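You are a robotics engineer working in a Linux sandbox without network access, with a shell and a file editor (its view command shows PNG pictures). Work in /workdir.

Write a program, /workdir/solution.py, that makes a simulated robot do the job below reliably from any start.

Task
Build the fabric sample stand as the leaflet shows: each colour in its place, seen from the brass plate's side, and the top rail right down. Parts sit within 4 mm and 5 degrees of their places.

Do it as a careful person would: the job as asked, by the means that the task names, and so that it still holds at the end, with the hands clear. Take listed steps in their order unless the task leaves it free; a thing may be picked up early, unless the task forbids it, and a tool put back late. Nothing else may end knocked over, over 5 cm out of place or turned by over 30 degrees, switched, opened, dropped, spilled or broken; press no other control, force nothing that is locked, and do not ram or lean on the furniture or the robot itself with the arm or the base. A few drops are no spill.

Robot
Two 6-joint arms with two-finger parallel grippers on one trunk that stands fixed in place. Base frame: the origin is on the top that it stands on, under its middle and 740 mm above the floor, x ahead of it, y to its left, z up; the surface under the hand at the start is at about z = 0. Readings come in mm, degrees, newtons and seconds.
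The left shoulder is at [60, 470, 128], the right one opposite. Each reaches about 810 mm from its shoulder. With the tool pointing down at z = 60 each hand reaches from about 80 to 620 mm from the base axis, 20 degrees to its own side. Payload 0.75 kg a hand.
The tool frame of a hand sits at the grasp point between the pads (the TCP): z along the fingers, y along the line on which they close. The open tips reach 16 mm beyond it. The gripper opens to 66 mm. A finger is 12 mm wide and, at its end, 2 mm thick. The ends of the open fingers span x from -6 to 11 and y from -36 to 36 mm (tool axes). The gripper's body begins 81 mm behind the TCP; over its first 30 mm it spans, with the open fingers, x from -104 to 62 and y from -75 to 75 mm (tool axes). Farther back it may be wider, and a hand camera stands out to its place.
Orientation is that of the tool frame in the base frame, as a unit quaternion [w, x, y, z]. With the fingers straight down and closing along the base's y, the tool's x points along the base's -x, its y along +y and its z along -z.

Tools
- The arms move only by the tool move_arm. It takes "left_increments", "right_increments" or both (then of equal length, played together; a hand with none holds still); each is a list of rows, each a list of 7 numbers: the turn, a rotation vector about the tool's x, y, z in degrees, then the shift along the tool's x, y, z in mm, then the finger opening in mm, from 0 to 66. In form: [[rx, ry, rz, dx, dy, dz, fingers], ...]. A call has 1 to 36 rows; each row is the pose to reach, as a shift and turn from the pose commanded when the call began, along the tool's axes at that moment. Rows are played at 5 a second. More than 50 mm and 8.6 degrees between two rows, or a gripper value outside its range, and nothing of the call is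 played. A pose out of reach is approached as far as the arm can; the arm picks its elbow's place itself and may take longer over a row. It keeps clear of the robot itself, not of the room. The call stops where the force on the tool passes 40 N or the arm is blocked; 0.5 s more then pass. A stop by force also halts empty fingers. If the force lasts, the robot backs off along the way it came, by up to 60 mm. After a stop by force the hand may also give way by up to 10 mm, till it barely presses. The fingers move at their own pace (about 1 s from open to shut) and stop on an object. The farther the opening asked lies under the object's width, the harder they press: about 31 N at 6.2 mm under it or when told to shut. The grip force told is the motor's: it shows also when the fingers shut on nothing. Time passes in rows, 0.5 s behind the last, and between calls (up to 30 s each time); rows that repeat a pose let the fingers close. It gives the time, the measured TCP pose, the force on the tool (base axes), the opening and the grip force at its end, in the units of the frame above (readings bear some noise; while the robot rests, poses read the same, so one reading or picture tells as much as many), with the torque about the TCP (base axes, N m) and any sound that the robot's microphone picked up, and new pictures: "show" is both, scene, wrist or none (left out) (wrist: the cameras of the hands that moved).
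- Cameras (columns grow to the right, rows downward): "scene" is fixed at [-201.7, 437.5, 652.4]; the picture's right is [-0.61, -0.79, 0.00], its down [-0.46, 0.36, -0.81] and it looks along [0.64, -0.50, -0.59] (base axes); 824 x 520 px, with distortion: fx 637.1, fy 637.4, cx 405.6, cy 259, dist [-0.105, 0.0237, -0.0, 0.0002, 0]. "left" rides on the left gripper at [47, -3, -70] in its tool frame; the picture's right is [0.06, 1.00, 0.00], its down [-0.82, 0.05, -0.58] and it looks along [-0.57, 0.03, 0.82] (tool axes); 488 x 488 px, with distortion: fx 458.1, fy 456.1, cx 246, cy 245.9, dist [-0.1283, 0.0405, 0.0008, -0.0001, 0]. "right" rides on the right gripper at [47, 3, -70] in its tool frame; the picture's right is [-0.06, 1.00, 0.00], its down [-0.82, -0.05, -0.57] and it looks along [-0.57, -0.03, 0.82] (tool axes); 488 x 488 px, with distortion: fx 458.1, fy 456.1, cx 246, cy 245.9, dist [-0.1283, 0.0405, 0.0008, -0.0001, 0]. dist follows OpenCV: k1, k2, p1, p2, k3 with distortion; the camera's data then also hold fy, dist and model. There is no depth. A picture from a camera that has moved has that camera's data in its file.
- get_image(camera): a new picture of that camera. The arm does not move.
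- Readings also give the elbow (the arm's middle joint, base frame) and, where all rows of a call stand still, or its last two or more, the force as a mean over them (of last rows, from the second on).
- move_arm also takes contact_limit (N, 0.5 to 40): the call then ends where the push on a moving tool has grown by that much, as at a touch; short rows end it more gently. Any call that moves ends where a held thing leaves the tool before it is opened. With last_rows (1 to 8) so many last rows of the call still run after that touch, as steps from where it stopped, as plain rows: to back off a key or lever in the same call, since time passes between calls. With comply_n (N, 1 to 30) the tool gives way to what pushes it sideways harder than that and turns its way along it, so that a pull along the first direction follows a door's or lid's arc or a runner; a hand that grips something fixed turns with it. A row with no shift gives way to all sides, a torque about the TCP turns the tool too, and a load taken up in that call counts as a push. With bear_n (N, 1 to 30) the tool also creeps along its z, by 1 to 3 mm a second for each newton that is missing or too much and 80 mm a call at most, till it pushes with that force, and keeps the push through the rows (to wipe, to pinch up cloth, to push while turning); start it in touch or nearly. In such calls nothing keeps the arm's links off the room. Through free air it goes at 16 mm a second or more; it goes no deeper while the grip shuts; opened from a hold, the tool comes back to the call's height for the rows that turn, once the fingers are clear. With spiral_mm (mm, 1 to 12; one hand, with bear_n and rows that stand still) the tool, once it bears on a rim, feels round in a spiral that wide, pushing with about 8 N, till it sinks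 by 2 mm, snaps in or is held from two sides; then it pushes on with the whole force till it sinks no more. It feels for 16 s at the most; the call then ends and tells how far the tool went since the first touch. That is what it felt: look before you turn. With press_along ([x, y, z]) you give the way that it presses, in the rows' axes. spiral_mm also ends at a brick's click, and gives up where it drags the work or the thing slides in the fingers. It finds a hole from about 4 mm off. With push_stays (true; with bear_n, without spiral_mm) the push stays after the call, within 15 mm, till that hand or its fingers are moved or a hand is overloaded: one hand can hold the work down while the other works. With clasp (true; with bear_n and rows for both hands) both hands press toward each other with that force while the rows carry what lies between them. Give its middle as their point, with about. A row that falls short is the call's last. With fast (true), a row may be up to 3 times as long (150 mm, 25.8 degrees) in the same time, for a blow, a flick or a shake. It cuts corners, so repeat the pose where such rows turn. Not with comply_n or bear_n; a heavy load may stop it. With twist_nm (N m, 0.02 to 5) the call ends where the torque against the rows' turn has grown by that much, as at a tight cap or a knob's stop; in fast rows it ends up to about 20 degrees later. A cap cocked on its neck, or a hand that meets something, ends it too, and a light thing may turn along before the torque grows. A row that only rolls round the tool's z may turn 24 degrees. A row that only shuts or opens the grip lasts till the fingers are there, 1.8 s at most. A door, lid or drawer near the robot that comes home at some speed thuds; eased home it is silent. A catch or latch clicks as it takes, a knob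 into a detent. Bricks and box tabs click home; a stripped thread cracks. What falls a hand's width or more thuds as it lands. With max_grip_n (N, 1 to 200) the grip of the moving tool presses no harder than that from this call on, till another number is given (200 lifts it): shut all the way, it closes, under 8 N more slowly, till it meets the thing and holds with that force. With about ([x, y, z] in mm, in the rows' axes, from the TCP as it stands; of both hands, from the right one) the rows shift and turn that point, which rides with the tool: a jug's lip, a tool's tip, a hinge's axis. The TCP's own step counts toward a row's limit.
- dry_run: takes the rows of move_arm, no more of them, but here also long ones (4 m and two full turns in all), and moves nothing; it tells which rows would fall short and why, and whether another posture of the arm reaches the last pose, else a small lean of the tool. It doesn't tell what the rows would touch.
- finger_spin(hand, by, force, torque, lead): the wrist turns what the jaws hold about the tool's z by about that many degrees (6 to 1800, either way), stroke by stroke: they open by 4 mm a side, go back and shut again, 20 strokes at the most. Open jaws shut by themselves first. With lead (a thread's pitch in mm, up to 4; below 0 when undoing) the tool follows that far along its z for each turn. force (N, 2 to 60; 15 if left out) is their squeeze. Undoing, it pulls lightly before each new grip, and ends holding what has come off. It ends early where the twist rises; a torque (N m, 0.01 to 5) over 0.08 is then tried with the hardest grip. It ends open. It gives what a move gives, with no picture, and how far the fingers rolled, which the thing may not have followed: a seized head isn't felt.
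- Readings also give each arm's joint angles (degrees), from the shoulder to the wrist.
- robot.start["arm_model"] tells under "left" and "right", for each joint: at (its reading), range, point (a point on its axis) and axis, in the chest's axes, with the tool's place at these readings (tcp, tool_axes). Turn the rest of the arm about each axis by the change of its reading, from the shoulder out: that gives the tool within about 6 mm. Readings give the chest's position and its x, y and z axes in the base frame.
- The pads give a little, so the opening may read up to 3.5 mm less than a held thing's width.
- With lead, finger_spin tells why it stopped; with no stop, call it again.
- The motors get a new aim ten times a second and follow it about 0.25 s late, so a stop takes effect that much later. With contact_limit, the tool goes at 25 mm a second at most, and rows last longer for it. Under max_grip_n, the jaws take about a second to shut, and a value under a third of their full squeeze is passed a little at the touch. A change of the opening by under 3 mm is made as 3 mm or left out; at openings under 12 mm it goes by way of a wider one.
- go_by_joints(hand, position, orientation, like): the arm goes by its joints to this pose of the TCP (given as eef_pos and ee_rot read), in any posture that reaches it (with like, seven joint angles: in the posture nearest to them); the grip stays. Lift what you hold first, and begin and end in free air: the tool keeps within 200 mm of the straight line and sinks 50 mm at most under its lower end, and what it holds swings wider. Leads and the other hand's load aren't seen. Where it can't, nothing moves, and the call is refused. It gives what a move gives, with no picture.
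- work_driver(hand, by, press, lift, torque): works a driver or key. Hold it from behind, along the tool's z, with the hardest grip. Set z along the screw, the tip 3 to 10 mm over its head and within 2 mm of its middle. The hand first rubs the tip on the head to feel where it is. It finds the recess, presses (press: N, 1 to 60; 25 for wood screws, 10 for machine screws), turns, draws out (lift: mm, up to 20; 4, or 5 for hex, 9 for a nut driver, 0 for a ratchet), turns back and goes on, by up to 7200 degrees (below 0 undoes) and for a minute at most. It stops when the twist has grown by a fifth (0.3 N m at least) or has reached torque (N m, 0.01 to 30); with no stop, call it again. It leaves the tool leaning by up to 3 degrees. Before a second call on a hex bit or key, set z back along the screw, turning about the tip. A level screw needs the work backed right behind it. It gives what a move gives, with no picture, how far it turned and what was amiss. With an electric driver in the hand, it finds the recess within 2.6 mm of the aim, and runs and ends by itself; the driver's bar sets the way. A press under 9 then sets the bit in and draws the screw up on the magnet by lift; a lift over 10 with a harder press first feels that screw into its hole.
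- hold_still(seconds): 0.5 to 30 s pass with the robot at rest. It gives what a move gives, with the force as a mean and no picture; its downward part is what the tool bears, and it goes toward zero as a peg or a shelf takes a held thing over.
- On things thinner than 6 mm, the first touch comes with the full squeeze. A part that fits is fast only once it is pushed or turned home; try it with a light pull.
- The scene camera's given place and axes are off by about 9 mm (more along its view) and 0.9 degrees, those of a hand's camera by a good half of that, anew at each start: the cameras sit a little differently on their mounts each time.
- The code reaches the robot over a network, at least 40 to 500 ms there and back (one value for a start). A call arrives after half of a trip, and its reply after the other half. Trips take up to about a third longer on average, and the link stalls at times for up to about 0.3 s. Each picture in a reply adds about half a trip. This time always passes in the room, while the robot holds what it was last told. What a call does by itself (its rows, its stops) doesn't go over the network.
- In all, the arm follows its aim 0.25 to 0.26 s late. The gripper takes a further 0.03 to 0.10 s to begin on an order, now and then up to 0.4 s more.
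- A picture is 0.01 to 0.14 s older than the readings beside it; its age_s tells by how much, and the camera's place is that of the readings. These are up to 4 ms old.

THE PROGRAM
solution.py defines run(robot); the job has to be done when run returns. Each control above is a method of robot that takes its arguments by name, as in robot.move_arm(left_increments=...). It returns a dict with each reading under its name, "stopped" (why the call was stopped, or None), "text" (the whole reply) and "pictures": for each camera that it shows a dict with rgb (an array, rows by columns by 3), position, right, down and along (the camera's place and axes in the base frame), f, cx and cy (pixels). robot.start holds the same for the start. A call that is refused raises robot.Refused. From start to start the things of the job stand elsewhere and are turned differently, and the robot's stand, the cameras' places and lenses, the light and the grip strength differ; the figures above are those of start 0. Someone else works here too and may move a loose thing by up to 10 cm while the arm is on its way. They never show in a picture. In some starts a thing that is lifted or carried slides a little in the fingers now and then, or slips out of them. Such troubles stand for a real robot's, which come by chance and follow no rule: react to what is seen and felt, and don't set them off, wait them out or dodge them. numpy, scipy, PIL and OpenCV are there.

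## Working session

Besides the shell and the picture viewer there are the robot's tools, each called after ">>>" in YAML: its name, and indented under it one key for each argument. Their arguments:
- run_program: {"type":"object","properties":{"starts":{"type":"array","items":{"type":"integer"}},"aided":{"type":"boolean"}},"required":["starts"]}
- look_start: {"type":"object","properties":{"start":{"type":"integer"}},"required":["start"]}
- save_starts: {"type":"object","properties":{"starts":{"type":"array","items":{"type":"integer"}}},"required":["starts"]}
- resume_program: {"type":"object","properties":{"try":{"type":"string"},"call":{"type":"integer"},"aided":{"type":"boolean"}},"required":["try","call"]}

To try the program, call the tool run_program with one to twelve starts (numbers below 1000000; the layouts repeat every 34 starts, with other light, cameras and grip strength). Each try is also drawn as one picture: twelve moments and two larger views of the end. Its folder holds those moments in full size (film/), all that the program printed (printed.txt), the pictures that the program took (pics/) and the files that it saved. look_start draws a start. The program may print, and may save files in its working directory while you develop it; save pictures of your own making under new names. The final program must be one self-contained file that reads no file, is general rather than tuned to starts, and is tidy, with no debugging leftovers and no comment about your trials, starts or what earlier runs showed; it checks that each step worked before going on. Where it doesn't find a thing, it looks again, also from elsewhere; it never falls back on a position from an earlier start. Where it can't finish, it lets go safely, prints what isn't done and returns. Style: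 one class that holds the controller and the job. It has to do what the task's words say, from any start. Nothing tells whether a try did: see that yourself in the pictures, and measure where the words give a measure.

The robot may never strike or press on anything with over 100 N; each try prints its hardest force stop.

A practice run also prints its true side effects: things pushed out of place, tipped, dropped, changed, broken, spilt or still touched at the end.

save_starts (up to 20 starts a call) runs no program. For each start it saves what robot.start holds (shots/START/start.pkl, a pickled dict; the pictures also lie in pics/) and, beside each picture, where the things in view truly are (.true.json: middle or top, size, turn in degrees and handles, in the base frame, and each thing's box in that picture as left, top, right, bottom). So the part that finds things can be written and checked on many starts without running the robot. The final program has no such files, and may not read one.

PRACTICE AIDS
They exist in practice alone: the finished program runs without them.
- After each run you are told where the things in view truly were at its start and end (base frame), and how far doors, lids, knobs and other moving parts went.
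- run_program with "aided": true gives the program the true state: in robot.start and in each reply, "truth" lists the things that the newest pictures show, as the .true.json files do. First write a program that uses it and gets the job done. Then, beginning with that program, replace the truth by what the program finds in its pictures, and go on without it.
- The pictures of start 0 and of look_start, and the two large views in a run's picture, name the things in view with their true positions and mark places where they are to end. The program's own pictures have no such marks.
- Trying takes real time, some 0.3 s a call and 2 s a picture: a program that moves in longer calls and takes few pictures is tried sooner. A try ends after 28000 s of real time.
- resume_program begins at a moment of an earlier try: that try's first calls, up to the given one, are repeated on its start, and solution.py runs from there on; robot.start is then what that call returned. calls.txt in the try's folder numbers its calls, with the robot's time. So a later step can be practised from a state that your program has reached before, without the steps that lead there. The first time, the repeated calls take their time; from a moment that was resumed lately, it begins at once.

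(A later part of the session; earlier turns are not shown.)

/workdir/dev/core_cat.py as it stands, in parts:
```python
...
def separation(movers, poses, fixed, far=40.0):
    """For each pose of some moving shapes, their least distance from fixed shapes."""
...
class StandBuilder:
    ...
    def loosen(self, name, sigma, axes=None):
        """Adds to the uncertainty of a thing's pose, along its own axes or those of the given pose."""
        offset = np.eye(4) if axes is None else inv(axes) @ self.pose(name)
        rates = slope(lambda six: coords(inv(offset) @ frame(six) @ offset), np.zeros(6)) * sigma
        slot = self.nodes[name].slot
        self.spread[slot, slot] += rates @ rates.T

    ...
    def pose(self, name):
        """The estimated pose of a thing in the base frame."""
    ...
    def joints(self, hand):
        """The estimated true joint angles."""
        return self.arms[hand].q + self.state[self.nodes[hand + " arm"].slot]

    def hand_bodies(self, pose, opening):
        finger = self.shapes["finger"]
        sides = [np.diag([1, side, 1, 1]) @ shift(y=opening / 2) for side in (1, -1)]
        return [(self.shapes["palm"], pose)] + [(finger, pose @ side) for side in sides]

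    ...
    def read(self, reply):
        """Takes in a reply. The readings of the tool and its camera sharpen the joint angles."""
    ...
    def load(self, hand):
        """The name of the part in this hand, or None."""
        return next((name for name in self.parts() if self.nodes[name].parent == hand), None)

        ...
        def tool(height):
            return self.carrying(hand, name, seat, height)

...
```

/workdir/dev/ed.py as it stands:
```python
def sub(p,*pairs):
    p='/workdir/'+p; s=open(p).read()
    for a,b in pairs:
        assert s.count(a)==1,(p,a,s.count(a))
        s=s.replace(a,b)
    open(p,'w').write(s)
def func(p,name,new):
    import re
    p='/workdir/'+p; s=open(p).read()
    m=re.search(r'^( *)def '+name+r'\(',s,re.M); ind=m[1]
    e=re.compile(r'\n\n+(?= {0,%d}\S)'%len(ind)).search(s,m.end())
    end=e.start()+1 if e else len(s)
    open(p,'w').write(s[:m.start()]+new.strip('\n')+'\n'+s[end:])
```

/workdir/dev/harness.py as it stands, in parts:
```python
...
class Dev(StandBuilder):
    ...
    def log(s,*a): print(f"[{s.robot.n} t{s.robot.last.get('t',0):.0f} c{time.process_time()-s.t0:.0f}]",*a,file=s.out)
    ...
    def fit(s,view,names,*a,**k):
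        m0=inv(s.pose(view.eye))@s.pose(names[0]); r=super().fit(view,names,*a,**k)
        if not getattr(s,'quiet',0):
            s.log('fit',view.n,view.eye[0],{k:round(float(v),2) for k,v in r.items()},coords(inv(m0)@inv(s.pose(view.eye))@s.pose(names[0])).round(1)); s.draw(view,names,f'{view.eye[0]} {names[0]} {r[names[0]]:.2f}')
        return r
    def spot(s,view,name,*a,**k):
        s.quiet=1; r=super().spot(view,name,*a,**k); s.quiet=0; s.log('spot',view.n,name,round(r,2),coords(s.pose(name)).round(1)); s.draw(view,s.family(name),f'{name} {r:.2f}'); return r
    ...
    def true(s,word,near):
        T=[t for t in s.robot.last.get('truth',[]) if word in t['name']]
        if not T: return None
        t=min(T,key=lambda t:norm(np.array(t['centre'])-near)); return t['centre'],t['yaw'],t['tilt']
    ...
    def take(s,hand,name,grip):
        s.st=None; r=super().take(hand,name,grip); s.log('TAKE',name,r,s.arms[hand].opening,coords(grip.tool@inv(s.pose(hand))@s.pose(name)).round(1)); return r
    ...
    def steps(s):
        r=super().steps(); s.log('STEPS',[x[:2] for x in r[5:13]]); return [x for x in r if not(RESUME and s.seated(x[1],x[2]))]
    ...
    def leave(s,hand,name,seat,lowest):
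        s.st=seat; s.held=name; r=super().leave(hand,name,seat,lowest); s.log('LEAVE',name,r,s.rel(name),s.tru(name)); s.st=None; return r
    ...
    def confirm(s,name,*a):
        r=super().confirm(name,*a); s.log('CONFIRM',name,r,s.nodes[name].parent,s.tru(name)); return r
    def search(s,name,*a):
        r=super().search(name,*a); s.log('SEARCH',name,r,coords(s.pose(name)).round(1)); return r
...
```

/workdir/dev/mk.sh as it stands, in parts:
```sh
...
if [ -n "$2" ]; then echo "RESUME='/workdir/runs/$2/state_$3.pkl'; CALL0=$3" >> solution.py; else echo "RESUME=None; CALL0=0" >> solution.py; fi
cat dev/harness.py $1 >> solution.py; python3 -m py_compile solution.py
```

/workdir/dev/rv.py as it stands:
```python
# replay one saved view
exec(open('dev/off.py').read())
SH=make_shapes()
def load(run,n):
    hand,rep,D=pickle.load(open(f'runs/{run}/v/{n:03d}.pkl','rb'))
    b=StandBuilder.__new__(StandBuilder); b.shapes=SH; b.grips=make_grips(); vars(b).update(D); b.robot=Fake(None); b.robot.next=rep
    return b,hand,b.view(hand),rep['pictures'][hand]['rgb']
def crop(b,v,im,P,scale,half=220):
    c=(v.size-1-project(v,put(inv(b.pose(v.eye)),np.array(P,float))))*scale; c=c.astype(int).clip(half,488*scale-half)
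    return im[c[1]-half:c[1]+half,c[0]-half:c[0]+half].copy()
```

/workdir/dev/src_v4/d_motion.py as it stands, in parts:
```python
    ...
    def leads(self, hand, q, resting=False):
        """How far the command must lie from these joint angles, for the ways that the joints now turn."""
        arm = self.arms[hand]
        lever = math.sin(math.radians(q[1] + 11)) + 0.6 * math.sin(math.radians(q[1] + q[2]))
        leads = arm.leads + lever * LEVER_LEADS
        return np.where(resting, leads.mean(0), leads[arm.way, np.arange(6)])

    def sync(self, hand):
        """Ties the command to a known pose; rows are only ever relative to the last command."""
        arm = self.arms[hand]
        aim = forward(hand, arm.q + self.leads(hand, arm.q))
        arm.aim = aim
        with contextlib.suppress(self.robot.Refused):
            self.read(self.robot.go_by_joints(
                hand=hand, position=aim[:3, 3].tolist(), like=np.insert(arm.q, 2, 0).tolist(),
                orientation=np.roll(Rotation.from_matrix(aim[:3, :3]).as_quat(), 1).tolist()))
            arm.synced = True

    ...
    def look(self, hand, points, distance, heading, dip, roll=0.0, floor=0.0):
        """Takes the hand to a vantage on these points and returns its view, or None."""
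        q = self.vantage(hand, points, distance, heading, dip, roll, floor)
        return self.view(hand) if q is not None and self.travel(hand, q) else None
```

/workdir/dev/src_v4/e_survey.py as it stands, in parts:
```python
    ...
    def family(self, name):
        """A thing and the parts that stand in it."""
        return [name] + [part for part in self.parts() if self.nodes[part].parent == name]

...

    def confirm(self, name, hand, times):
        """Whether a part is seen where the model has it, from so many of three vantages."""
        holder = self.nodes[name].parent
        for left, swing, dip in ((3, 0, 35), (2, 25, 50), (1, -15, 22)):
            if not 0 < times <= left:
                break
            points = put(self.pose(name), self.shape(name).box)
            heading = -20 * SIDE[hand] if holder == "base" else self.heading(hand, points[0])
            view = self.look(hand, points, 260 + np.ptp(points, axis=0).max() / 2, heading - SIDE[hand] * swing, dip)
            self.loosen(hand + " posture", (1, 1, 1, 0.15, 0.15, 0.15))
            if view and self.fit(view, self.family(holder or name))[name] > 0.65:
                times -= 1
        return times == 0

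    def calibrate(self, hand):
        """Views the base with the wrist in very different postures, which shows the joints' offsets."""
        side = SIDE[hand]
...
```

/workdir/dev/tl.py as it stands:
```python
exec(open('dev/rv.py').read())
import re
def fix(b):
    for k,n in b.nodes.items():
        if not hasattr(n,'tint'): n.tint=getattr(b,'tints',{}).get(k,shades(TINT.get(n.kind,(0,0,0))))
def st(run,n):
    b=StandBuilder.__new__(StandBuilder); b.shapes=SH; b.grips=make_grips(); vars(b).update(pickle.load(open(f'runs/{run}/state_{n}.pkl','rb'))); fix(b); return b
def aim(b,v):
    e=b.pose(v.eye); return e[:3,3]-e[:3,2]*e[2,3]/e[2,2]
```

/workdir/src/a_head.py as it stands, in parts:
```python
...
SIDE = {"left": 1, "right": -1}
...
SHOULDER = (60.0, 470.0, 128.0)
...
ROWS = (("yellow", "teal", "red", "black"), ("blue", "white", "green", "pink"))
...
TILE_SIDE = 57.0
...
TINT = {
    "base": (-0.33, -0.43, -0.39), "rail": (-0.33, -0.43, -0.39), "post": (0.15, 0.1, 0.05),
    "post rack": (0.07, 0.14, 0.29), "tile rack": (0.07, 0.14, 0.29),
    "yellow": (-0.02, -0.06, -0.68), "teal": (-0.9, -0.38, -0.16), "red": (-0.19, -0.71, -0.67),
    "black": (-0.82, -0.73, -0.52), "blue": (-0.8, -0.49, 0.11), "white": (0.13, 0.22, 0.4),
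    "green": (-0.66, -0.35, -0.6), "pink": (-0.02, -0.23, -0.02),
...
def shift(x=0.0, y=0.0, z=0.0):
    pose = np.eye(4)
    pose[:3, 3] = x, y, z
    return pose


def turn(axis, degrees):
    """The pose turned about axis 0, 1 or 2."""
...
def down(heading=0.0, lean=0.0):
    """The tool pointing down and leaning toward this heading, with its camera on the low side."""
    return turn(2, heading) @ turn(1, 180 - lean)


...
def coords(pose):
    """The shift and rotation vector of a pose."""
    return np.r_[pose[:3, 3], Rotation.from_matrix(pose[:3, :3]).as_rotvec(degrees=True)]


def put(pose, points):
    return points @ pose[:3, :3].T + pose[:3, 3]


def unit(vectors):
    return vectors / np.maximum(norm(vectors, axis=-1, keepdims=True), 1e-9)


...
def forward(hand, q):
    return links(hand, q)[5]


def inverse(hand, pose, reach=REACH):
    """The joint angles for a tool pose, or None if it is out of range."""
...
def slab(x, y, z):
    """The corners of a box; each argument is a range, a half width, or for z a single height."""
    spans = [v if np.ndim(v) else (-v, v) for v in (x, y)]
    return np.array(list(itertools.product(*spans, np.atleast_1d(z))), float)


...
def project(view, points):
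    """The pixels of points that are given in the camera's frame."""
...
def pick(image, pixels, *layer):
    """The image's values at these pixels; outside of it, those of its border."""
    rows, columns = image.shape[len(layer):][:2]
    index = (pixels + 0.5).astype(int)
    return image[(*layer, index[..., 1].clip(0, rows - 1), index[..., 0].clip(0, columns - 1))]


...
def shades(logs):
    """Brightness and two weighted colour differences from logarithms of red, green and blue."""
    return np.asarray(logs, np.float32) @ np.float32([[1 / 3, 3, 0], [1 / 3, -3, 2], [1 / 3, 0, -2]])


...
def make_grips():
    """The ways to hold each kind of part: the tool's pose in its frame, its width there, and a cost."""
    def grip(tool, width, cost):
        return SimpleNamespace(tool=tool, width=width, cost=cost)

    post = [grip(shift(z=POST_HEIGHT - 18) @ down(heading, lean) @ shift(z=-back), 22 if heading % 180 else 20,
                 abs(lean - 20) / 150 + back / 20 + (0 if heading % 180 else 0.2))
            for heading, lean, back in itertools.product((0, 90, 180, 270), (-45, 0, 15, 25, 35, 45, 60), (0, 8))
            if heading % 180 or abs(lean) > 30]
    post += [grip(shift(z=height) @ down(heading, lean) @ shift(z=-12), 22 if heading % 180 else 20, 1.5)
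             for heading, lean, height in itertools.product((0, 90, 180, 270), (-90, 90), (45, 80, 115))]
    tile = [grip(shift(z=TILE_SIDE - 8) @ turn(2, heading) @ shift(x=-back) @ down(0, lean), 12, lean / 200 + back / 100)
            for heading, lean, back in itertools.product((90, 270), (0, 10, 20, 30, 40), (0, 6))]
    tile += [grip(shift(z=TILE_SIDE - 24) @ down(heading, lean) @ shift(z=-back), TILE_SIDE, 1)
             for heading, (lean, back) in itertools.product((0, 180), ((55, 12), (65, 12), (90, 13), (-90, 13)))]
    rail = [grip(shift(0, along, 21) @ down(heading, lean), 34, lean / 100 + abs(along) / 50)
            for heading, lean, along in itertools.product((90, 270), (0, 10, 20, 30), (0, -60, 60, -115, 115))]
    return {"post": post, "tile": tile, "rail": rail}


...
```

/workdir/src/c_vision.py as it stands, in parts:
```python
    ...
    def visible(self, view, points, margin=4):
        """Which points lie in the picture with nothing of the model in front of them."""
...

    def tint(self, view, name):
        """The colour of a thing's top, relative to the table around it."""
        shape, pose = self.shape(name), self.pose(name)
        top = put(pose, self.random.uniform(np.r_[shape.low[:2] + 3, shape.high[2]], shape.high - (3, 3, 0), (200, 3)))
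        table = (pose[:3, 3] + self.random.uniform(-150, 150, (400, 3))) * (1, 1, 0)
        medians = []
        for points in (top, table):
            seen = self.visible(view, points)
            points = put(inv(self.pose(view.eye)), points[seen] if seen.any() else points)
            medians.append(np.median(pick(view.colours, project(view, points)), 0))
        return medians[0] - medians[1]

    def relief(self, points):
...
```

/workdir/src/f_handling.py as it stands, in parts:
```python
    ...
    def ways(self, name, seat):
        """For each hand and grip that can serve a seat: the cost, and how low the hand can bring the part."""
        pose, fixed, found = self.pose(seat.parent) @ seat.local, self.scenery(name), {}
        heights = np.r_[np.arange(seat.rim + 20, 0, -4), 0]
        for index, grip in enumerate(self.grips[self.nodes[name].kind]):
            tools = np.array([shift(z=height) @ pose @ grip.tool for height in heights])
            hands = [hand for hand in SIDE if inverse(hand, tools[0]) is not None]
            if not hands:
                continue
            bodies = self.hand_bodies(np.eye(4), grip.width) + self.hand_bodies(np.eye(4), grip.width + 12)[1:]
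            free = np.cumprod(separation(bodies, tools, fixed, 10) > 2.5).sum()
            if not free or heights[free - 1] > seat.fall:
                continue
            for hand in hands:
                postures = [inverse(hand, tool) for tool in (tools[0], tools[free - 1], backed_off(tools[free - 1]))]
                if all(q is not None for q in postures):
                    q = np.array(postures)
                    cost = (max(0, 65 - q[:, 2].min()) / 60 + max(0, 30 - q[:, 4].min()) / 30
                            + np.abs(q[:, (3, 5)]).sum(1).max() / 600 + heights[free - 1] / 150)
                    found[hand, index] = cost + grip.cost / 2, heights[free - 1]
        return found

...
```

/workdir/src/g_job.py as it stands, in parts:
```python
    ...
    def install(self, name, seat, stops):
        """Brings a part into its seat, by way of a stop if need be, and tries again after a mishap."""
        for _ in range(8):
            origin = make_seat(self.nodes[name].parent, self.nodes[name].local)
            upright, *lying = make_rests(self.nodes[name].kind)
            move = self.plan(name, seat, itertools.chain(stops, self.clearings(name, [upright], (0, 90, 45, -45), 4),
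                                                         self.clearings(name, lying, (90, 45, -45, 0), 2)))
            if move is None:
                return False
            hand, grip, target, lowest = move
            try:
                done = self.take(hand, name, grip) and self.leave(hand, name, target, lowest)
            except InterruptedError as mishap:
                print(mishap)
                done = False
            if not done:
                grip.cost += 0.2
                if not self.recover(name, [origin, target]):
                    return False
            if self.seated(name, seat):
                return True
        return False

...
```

```bash
cd /workdir && cat > dev/t35.py <<'EOF'
exec(open('dev/tl.py').read())
from scipy.optimize import differential_evolution as de
D=pickle.load(open('runs/030_start30/probe.pkl','rb'))
P=np.array([d[1] for d in D]); Q=np.array([d[0] for d in D]); bad=np.array(['short' in d[2] for d in D]); other=np.array(['another posture' in d[2] for d in D])
b=st('027_start30',400); HB=b.hand_bodies(np.eye(4),26)
s=separation(HB,P,[(SH['robot'],np.eye(4))],80)
for lo in range(-60,80,10): m=(s>=lo)&(s<lo+10); print(lo,m.sum(),bad[m].sum(),other[m].sum())
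print(bad[s>=80].sum(),(s>=80).sum())
for k in np.flatnonzero(bad&(s>15))[:25]: print(s[k].round(),Q[k].round(),P[k,:3,3].round(),D[k][2][70:110],other[k])
EOF
python3 dev/t35.py
```

```text
-60 1 1 0
-50 3 3 0
-40 12 12 0
-30 29 29 0
-20 43 38 0
-10 73 55 0
0 81 41 2
10 115 43 3
20 95 23 2
30 120 3 2
40 109 0 0
50 131 0 0
60 129 0 0
70 119 0 0
0 290
15.0 [ 50. -22. 156.  39.  59.  42.] [  69. -292.   55.] t's body; short by 13.0 mm and 3.0 degre True
20.0 [ 56. -27. 148.  17.  79.  76.] [  75. -345.   89.] t's body; short by 16.0 mm and 3.0 degre False
20.0 [ 79. -21. 154.  -9.  47. 109.] [ 116. -311.   26.] t's body; short by 43.0 mm and 7.0 degre False
19.0 [ 90. -16. 144. -17.  94.  45.] [ 117. -388.  104.] t's body; short by 22.0 mm and 17.0 degr False
36.0 [118.  -6. 147. -30.  66. 140.] [  72. -301.   37.] t's body; short by 54.0 mm and 15.0 degr True
15.0 [116.  -1. 142.  -5.  86.  55.] [  31. -373.   60.] t's body; short by 70.0 mm and 37.0 degr False
18.0 [ 21. -18. 155.  20.  29. 134.] [ 255. -360.   23.] t's body; short by 4.0 mm and 1.0 degree False
21.0 [ 45. -11. 148. -19.  63. 147.] [ 204. -408.   35.] t's body; short by 34.0 mm and 7.0 degre False
22.0 [106. -26. 149.  -5.  62.  66.] [  31. -313.   64.] t's body; short by 48.0 mm and 19.0 degr False
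23.0 [119. -17. 148. -24.  68. 140.] [  57. -310.   59.] t's body; short by 53.0 mm and 13.0 degr False
18.0 [ 64. -21. 155. -11.  49. 113.] [ 156. -341.   23.] t's body; short by 46.0 mm and 5.0 degre False
21.0 [104. -22. 154. -11.  49. 109.] [  49. -309.   27.] t's body; short by 103.0 mm and 25.0 deg False
18.0 [ 85. -32. 148. -17.  74. 126.] [ 127. -346.   91.] t's body; short by 15.0 mm and 3.0 degre False
28.0 [107. -27. 146.  -5.  68. 152.] [  31. -319.   77.] t's body; short by 41.0 mm and 3.0 degre True
17.0 [ 60. -19. 156. -40.  60. 132.] [ 223. -412.   48.] t's body; short by 24.0 mm and 6.0 degre False
32.0 [117. -20. 147. -12.  59. 125.] [  11. -298.   54.] t's body; short by 70.0 mm and 16.0 degr True
18.0 [ 89. -35. 150.   4.  75.  94.] [  50. -352.   87.] t's body; short by 31.0 mm and 8.0 degre False
23.0 [ 21. -29. 144.  -8.  79. 150.] [ 190. -447.  100.] t's body; short by 3.0 mm and 2.0 degree False
16.0 [ 86.  -2. 147. -25.  70. 159.] [ 147. -359.   30.] t's body; short by 65.0 mm and 14.0 degr False
17.0 [ 50. -29. 149.  -7.  63. 117.] [ 178. -363.   71.] t's body; short by 7.0 mm and 0.0 degree False
20.0 [ 90. -38. 150.  -2.  69. 109.] [  68. -331.   90.] t's body; short by 31.0 mm and 7.0 degre False
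21.0 [ 71. -23. 147.   9.  75.  37.] [  71. -342.   74.] t's body; short by 40.0 mm and 18.0 degr False
17.0 [ 91. -41. 151.  -2.  67. -94.] [  66. -331.   91.] t's body; short by 29.0 mm and 18.0 degr False
18.0 [101.   8. 137.  -9.  88. -86.] [  67. -348.   52.] t's body; short by 42.0 mm and 25.0 degr False
23.0 [ 90.  -8. 144.   3.  77.   6.] [  49. -353.   51.] t's body; short by 81.0 mm and 14.0 degr False
```

```bash
cd /workdir && cat > dev/t36.py <<'EOF'
exec(open('dev/tl.py').read())
from scipy.optimize import minimize
D=pickle.load(open('runs/030_start30/probe.pkl','rb'))
keep=[d for d in D if 'another posture' not in d[2]]
P=np.array([d[1] for d in keep]); bad=np.array(['short' in d[2] for d in keep])
def margin(x,P):
    S=x[1:].reshape(-1,4); C=np.einsum('nij,kj->nki',P[:,:3,:3],S[:,:3])+P[:,None,:3,3]-(60,-470,0)
    C[...,2]=np.maximum(C[...,2]-x[0],0)
    return (norm(C,axis=2)-S[:,3]).min(1)
best=None; rng=np.random.default_rng(0)
for t in range(12):
    x0=np.r_[128,np.ravel([(0,0,0,90),(0,55,-92,100),(0,-55,-92,100),(-85,0,-115,100),(45,0,-75,90),(0,0,-170,110)])]+rng.normal(0,10,25)
    for T in (6,3,1.5):
        x0=minimize(lambda x:np.logaddexp(0,margin(x,P)*np.where(bad,1,-1)/T).sum(),x0,method='BFGS',options=dict(maxiter=150)).x
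    m=margin(x0,P); err=((m<0)!=bad).sum()
    if best is None or err<best[0]: best=err,x0
print(best[0],best[1][0],best[1][1:].reshape(-1,4).round()); x=best[1]
m=margin(x,P); print(np.sort(m[bad])[-8:],np.sort(m[~bad])[:8])
b=st('027_start30',400); pose=b.pose('right tile 0'); HB=b.hand_bodies(np.eye(4),26)
for i,g in enumerate(b.grips['tile'][:20]):
    T=(pose@g.tool)[None]; print(i,round(math.degrees(math.acos(-g.tool[2,2]))),g.tool[:2,0].round(1),margin(x,T).round(),separation(HB,T,[(SH['robot'],np.eye(4))],80).round())
EOF
python3 dev/t36.py
```

```text
27 21.080392295027806 [[   9.   -2.   12.  126.]
 [   0.   37.  -45.  159.]
 [   2.  -35.  -45.  158.]
 [-175.  -66.  -47.   45.]
 [  53.  -23.  -52.  109.]
 [  17.  -13. -161.  131.]]
[ 2.94  4.23  4.32  6.09  6.65  7.36  9.76 16.19] [-9.92 -6.51 -5.59 -4.06 -3.69 -2.93 -2.12 -1.76]
0 0 [-0. -1.] [-21.] [3.]
1 0 [-0. -1.] [-24.] [0.]
2 10 [-0. -1.] [-26.] [-5.]
3 10 [-0. -1.] [-28.] [-8.]
4 20 [-0.  -0.9] [-30.] [-12.]
5 20 [-0.  -0.9] [-33.] [-16.]
6 30 [-0.  -0.9] [-35.] [-19.]
7 30 [-0.  -0.9] [-38.] [-18.]
8 40 [-0.  -0.8] [-40.] [-18.]
9 40 [-0.  -0.8] [-42.] [-18.]
10 0 [0. 1.] [-17.] [1.]
11 0 [0. 1.] [-14.] [4.]
12 10 [0. 1.] [-14.] [9.]
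13 10 [0. 1.] [-10.] [10.]
14 20 [0.  0.9] [-11.] [14.]
15 20 [0.  0.9] [-7.] [18.]
16 30 [0.  0.9] [-8.] [23.]
17 30 [0.  0.9] [-4.] [27.]
18 40 [0.  0.8] [-6.] [27.]
19 40 [0.  0.8] [-2.] [27.]
```

```bash
cd /workdir && cat runs/02[2-7]_*/out.txt | grep "PLAN.*tile" | sed 's/.*fall //' | sort -n | uniq -c; ls shots | wc -l; python3 - <<'EOF'
import json,glob,numpy as np
R=[]
for d in glob.glob('/workdir/shots/*'):
    T={}
    for f in glob.glob(d+'/pics/*.true.json'):
        J=json.load(open(f)); J=J if isinstance(J,list) else J.get('things',J)
        for t in J:
            if 'fabric tile' in t['name']: T[tuple(t['centre'])]=t
    if T:
        k=min(T,key=lambda c:np.hypot(c[0]-60,abs(c[1])-470)); R.append((round(np.hypot(k[0]-60,abs(k[1])-470)),d.split('/')[-1],k,len(T)))
print(sorted(R)[:10],len(R))
EOF
```

```text
     24 0.0
      1 [361 t1016 c155] NO PLAN left tile 2
      1 [400 t1175 c165] NO PLAN right tile 0
     11 3.0
      1 7.0
     11 11.0
      2 15.0
      4 23.0
      8 44.0
      1 48.0
      4 56.0
      2 60.0
     12 72.0
     20 76.0
      8 80.0
34
[(143, '10', (152.0, -360.0, 34.0), 8), (146, '30', (170.0, -374.0, 34.0), 8), (153, '31', (159.0, -354.0, 34.0), 8), (161, '1', (163.0, -346.0, 34.0), 8), (166, '12', (165.0, -342.0, 34.0), 6), (177, '27', (174.0, -335.0, 34.0), 8), (179, '26', (88.0, -293.0, 34.0), 8), (187, '22', (132.0, -297.0, 34.0), 8), (190, '16', (109.0, 286.0, 34.0), 8), (190, '7', (214.0, -359.0, 34.0), 8)] 34
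```

```bash
cd /workdir && python3 - <<'EOF'
import sys; sys.path.insert(0,'dev')
from ed import *
sub('src/a_head.py',
('''    tile = [grip(shift(z=TILE_SIDE - 8) @ turn(2, heading) @ shift(x=-back) @ down(0, lean), 12, lean / 200 + back / 100)
            for heading, lean, back in itertools.product((90, 270), (0, 10, 20, 30, 40), (0, 6))]''',
'''    tile = [grip(turn(2, heading) @ shift(-back, 0, TILE_SIDE - deep) @ down(0, lean), 12, lean / 200 + cost)
            for heading, lean, (back, deep, cost) in itertools.product(
                (90, 270), (0, 10, 20, 30, 40), ((0, 8, 0), (6, 8, 0.06), (16, 2, 0.6)))]'''))
sub('src/d_motion.py',
('''    def sync(self, hand):''','''    def allowed(self, hand, tool):
        """Whether the robot's own guard lets the hand take this pose, and a little more, close to the arm's foot."""
        arm, inward = self.arms[hand], np.multiply(SHOULDER, (1, SIDE[hand], 0)) - tool[:3, 3]
        if norm(inward[:2]) > 230:
            return True
        q = inverse(hand, shift(*4 * unit(inward)) @ tool)
        if q is None:
            return False
        q -= self.joints(hand) - arm.q
        row = [*np.roll(coords(inv(arm.aim) @ forward(hand, q + self.leads(hand, q, True))), 3).tolist(), 26]
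        return "no clear posture" not in self.robot.dry_run(**{hand + "_increments": [row]})["text"]

    def sync(self, hand):'''))
sub('src/f_handling.py',
('''                if all(q is not None for q in postures):''','''                if all(q is not None for q in postures) and self.allowed(hand, tools[free - 1]):'''))
func('src/c_vision.py','tint','''    def tint(self, view, name):
        """The colour of a tile, relative to the table around it."""
        shape, pose = self.shape(name), self.pose(name)
        skin = self.random.uniform(shape.low * (3, 0.7, 0) + (0, 0, 18), shape.high * (3, 0.7, 1.3), (600, 3))
        table = (pose[:3, 3] + self.random.uniform(-150, 150, (600, 3))) * (1, 1, 0)
        medians = []
        for points in (put(pose, skin.clip(shape.low, shape.high)), table):
            seen = self.visible(view, points)
            points = put(inv(self.pose(view.eye)), points[seen] if seen.any() else points)
            medians.append(np.median(pick(view.colours, project(view, points)), 0))
        return medians[0] - medians[1]
''')
func('src/e_survey.py','confirm','''    def confirm(self, name, hand, times):
        """Whether a part is seen where the model has it, from so many of three vantages."""
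        node, shape = self.nodes[name], self.shape(name)
        for left, swing, dip in ((3, 0, 35), (2, 25, 50), (1, -15, 22)):
            if not 0 < times <= left:
                break
            points = put(self.pose(name), slab(0, 0.6 * shape.high[1], np.multiply((0.4, 1), shape.high[2])))
            heading = -20 * SIDE[hand] if node.parent == "base" else self.heading(hand, points[0])
            points -= (shape.high[0] + 2) * turn(2, 0 if node.parent == "base" else heading)[:3, 0]
            view = self.look(hand, points, 260 + shape.high.max() / 1.2, heading - SIDE[hand] * swing, dip)
            self.loosen(hand + " posture", (1, 1, 1, 0.15, 0.15, 0.15))
            if view and self.fit(view, self.family(node.parent or name))[name] > 0.65:
                off = norm((self.tint(view, name) - node.tint) * (0.3, 1, 1)) if node.kind == "tile" else 0
                times -= off < 0.25 + 0.3 * norm(node.tint[1:])
        return times == 0
''')
sub('src/g_job.py',
('''            try:
                done = self.take(hand, name, grip) and self.leave(hand, name, target, lowest)
''','''            taken = False
            try:
                done = (taken := self.take(hand, name, grip)) and self.leave(hand, name, target, lowest)
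'''),
('''[origin, target]):''','''[origin] + [target] * taken):'''))
sub('dev/harness.py',
('''    def search(s,name,*a):''','''    def tint(s,view,name):
        r=super().tint(view,name); t=s.nodes[name].tint; s.log('  TINT',view.n,name,r,r-t,round(norm((r-t)*(.3,1,1))/(0.25+0.3*norm(t[1:])),2)); return r
    def search(s,name,*a):'''))
EOF
cat > dev/t37.py <<'EOF'
exec(open('dev/tl.py').read())
E=[]
for f in sorted(glob.glob('runs/02[2-7]_*/out.txt')):
    run=f.split('/')[1]; L=open(f).read().split('\n'); V={}
    for l in L[:30]:
        m=re.search(r'spot (\d+) (left|right) rack',l)
        if m: V[m[2]]=int(m[1])
    if len(V)<2: continue
    S=st(run,min(int(re.search(r'_(\d+)\.pkl',p)[1]) for p in glob.glob(f'runs/{run}/state_*'))); truth={s[1]:s[0].split()[1] for s in S.steps()[5:13]}
    T={}
    for side,n in V.items():
        b,h,v,rgb=load(run,n); fix(b); b.spot(v,side+' rack',aim(b,v),range(-54,55,3),5)
        for k in range(4): nm=f'{side} tile {k}'; T[nm]=b.tint(v,nm); E.append((truth[nm],T[nm],S.nodes[nm].tint))
    for nm in T: S.nodes[nm].tint=T[nm]
    print(run,truth=={s[1]:s[0].split()[1] for s in S.steps()[5:13]},end=' | ')
print()
for c in sum(ROWS,()):
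    X=np.array([e[1] for e in E if e[0]==c]); Y=np.array([e[2] for e in E if e[0]==c]); print(c,X.mean(0),X.std(0),'old',Y.mean(0),Y.std(0),'table',shades(TINT[c]))
EOF
python3 dev/t37.py
```

```text
022_start15 True | 022_start16 True | 022_start17 True | 022_start18 True | 024_start20 True | 024_start23 True | 024_start24 True | 024_start25 True | 024_start27 True | 024_start28 True | 027_start27 True | 027_start28 True | 027_start29 True | 027_start30 True | 027_start31 True | 027_start33 True | 
yellow [-0.24  0.    0.33] [0.03 0.03 0.07] old [-0.24  0.14  1.21] [0.02 0.01 0.03] table [-0.25  0.12  1.24]
teal [-0.47 -0.85 -0.41] [0.02 0.05 0.01] old [-0.5  -1.62 -0.45] [0.01 0.03 0.01] table [-0.48 -1.56 -0.44]
red [-0.2   0.55 -0.23] [0.12 0.05 0.02] old [-0.53  1.5  -0.07] [0.01 0.03 0.01] table [-0.52  1.56 -0.08]
black [-0.62 -0.3  -0.39] [0.06 0.02 0.01] old [-0.64 -0.27 -0.39] [0.06 0.01 0.02] table [-0.69 -0.27 -0.42]
blue [-0.41 -0.69 -0.96] [0.03 0.05 0.07] old [-0.41 -1.04 -1.23] [0.01 0.03 0.02] table [-0.39 -0.93 -1.2 ]
white [ 0.05 -0.27 -0.32] [0.05 0.02 0.01] old [ 0.26 -0.27 -0.33] [0.02 0.01 0.01] table [ 0.25 -0.27 -0.36]
green [-0.15 -0.56 -0.01] [0.12 0.03 0.03] old [-0.51 -0.95  0.5 ] [0.01 0.01 0.01] table [-0.54 -0.93  0.5 ]
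pink [-0.22  0.32 -0.41] [0.03 0.05 0.02] old [-0.08  0.6  -0.44] [0.02 0.01 0.01] table [-0.09  0.63 -0.42]
```

```bash
cd /workdir && ls -la . src dev | head -120 && wc -l src/*.py
```

```text
.:
total 116
drwxr-xr-x  9 agent agent  4096 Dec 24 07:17 .
drwxr-xr-x 22 root  root   4096 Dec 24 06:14 ..
drwxr-xr-x  2 agent agent  4096 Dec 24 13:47 __pycache__
drwxr-xr-x  6 agent agent  4096 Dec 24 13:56 dev
drwxr-xr-x  2 agent agent  4096 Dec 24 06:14 pics
drwxr-xr-x 67 agent agent  4096 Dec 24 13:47 runs
drwxr-xr-x 36 agent agent  4096 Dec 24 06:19 shots
-rw-r--r--  1 agent agent 80327 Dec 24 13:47 solution.py
drwxr-xr-x  2 agent agent  4096 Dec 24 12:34 src
drwxr-xr-x  3 agent agent  4096 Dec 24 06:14 start0

dev:
total 41724
drwxr-xr-x 6 agent agent    4096 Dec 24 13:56 .
drwxr-xr-x 9 agent agent    4096 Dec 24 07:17 ..
-rw-r--r-- 1 agent agent 2505796 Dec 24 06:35 006_start0.png
-rw-r--r-- 1 agent agent 2643609 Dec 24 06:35 006_start3.png
-rw-r--r-- 1 agent agent 2645378 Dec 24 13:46 a.png
-rw-r--r-- 1 agent agent 1718875 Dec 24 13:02 b.png
-rw-r--r-- 1 agent agent    1192 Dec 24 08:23 ba1.py
-rw-r--r-- 1 agent agent    2268 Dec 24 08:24 ba2.py
-rw-r--r-- 1 agent agent  101340 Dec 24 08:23 ba_3.pkl
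-rw-r--r-- 1 agent agent    1018 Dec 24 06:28 bases.py
-rw-r--r-- 1 agent agent    1640 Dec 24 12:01 bias.py
-rw-r--r-- 1 agent agent   13062 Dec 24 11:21 c_vision_step.py
-rw-r--r-- 1 agent agent  681593 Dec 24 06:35 cal_006_start0.pkl
-rw-r--r-- 1 agent agent  681521 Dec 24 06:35 cal_006_start3.pkl
-rw-r--r-- 1 agent agent    2559 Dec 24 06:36 calib_ba.py
-rw-r--r-- 1 agent agent    4200 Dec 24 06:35 calib_fit.py
-rw-r--r-- 1 agent agent    2774 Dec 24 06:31 calib_run.py
-rw-r--r-- 1 agent agent   23239 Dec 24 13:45 col.pkl
-rw-r--r-- 1 agent agent   72619 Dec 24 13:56 core_cat.py
-rw-r--r-- 1 agent agent     477 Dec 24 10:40 ed.py
-rw-r--r-- 1 agent agent 3569869 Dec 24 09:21 edges.pkl
-rw-r--r-- 1 agent agent     297 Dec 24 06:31 fake.py
-rw-r--r-- 1 agent agent    7972 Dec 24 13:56 harness.py
-rw-r--r-- 1 agent agent    1523 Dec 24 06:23 kin.py
-rw-r--r-- 1 agent agent     686 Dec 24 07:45 layouts.py
-rw-r--r-- 1 agent agent    1282 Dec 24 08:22 leads.py
-rw-r--r-- 1 agent agent    1684 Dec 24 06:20 lib0.py
-rw-r--r-- 1 agent agent     655 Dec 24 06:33 logsheet.py
-rw-r--r-- 1 agent agent 4003565 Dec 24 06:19 m0.png
-rw-r--r-- 1 agent agent 4003887 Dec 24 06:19 m12.png
-rw-r--r-- 1 agent agent 4016549 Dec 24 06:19 m18.png
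-rw-r--r-- 1 agent agent 3934602 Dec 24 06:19 m24.png
-rw-r--r-- 1 agent agent 2651695 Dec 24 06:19 m30.png
-rw-r--r-- 1 agent agent 3754896 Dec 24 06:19 m6.png
-rwxr-xr-x 1 agent agent     311 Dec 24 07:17 mk.sh
-rw-r--r-- 1 agent agent     750 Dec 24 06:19 mont.py
-rw-r--r-- 1 agent agent     935 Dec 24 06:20 mont2.py
-rw-r--r-- 1 agent agent    4255 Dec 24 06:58 mot0.py
-rw-r--r-- 1 agent agent     891 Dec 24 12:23 o1.txt
-rw-r--r-- 1 agent agent    1944 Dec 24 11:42 o2.txt
-rw-r--r-- 1 agent agent    1721 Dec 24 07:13 off.py
-rw-r--r-- 1 agent agent     785 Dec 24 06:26 plot.py
-rw-r--r-- 1 agent agent     566 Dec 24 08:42 rv.py
-rw-r--r-- 1 agent agent     192 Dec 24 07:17 s1.py
-rw-r--r-- 1 agent agent    1031 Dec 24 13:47 s10.py
-rw-r--r-- 1 agent agent    2555 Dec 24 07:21 s2.py
-rw-r--r-- 1 agent agent     949 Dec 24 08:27 s3.py
-rw-r--r-- 1 agent agent     713 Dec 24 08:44 s4.py
-rw-r--r-- 1 agent agent      25 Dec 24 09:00 s5.py
-rw-r--r-- 1 agent agent     138 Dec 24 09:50 s6.py
-rw-r--r-- 1 agent agent     840 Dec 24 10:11 s7.py
-rw-r--r-- 1 agent agent     123 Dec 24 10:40 s8.py
-rw-r--r-- 1 agent agent     127 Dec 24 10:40 s8a.py
-rw-r--r-- 1 agent agent     251 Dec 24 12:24 s9.py
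-rw-r--r-- 1 agent agent     790 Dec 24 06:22 sheet.py
-rw-r--r-- 1 agent agent     323 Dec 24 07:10 show.py
-rw-r--r-- 1 agent agent     560 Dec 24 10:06 slips.py
-rw-r--r-- 1 agent agent     752 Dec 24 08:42 small.py
drwxr-xr-x 2 agent agent    4096 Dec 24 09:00 src_v1
drwxr-xr-x 2 agent agent    4096 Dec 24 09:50 src_v2
drwxr-xr-x 2 agent agent    4096 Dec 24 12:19 src_v3
drwxr-xr-x 2 agent agent    4096 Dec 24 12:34 src_v4
-rw-r--r-- 1 agent agent     876 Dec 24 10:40 sum.py
-rw-r--r-- 1 agent agent     868 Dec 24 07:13 t1.py
-rw-r--r-- 1 agent agent    1671 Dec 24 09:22 t10.py
-rw-r--r-- 1 agent agent    1352 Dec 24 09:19 t11.py
-rw-r--r-- 1 agent agent    2181 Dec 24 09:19 t12.py
-rw-r--r-- 1 agent agent     429 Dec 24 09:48 t13.py
-rw-r--r-- 1 agent agent     856 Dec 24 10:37 t14.py
-rw-r--r-- 1 agent agent    1622 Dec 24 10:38 t15.py
-rw-r--r-- 1 agent agent    1053 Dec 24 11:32 t16.py
-rw-r--r-- 1 agent agent     768 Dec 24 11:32 t17.py
-rw-r--r-- 1 agent agent     420 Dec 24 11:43 t18.py
-rw-r--r-- 1 agent agent     591 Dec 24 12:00 t19.py
-rw-r--r-- 1 agent agent    1700 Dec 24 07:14 t2.py
-rw-r--r-- 1 agent agent    1589 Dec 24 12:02 t20.py
-rw-r--r-- 1 agent agent    1741 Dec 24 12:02 t21.py
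-rw-r--r-- 1 agent agent     692 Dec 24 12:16 t22.py
-rw-r--r-- 1 agent agent    1789 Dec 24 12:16 t23.py
-rw-r--r-- 1 agent agent    1179 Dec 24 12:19 t24.py
-rw-r--r-- 1 agent agent     805 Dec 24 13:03 t25.py
-rw-r--r-- 1 agent agent     836 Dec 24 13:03 t26.py
-rw-r--r-- 1 agent agent    1040 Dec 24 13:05 t27.py
-rw-r--r-- 1 agent agent     432 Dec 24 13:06 t28.py
-rw-r--r-- 1 agent agent    1184 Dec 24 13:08 t29.py
-rw-r--r-- 1 agent agent    2438 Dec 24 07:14 t3.py
-rw-r--r-- 1 agent agent     645 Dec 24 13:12 t30.py
-rw-r--r-- 1 agent agent     610 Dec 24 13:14 t31.py
-rw-r--r-- 1 agent agent    1791 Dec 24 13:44 t32.py
-rw-r--r-- 1 agent agent    1315 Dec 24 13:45 t33.py
-rw-r--r-- 1 agent agent    1408 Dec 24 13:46 t34.py
-rw-r--r-- 1 agent agent     658 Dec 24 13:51 t35.py
-rw-r--r-- 1 agent agent    1339 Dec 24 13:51 t36.py
-rw-r--r-- 1 agent agent     994 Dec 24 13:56 t37.py
-rw-r--r-- 1 agent agent     707 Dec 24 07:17 t4.py
-rw-r--r-- 1 agent agent    1388 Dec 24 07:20 t5.py
-rw-r--r-- 1 agent agent    2481 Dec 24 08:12 t6.py
-rw-r--r-- 1 agent agent     333 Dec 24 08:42 t7.py
-rw-r--r-- 1 agent agent    1556 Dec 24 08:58 t8.py
-rw-r--r-- 1 agent agent     346 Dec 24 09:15 t9.py
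-rw-r--r-- 1 agent agent     438 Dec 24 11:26 tl.py
-rw-r--r-- 1 agent agent 3111617 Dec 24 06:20 top_a.png
-rw-r--r-- 1 agent agent 2188154 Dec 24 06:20 top_b.png
-rw-r--r-- 1 agent agent     357 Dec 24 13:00 truthtrack.py
-rw-r--r-- 1 agent agent    1625 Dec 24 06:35 vis0.py
  319 src/a_head.py
  124 src/b_model.py
  242 src/c_vision.py
  205 src/d_motion.py
  126 src/e_survey.py
  196 src/f_handling.py
  135 src/g_job.py
 1347 total
```

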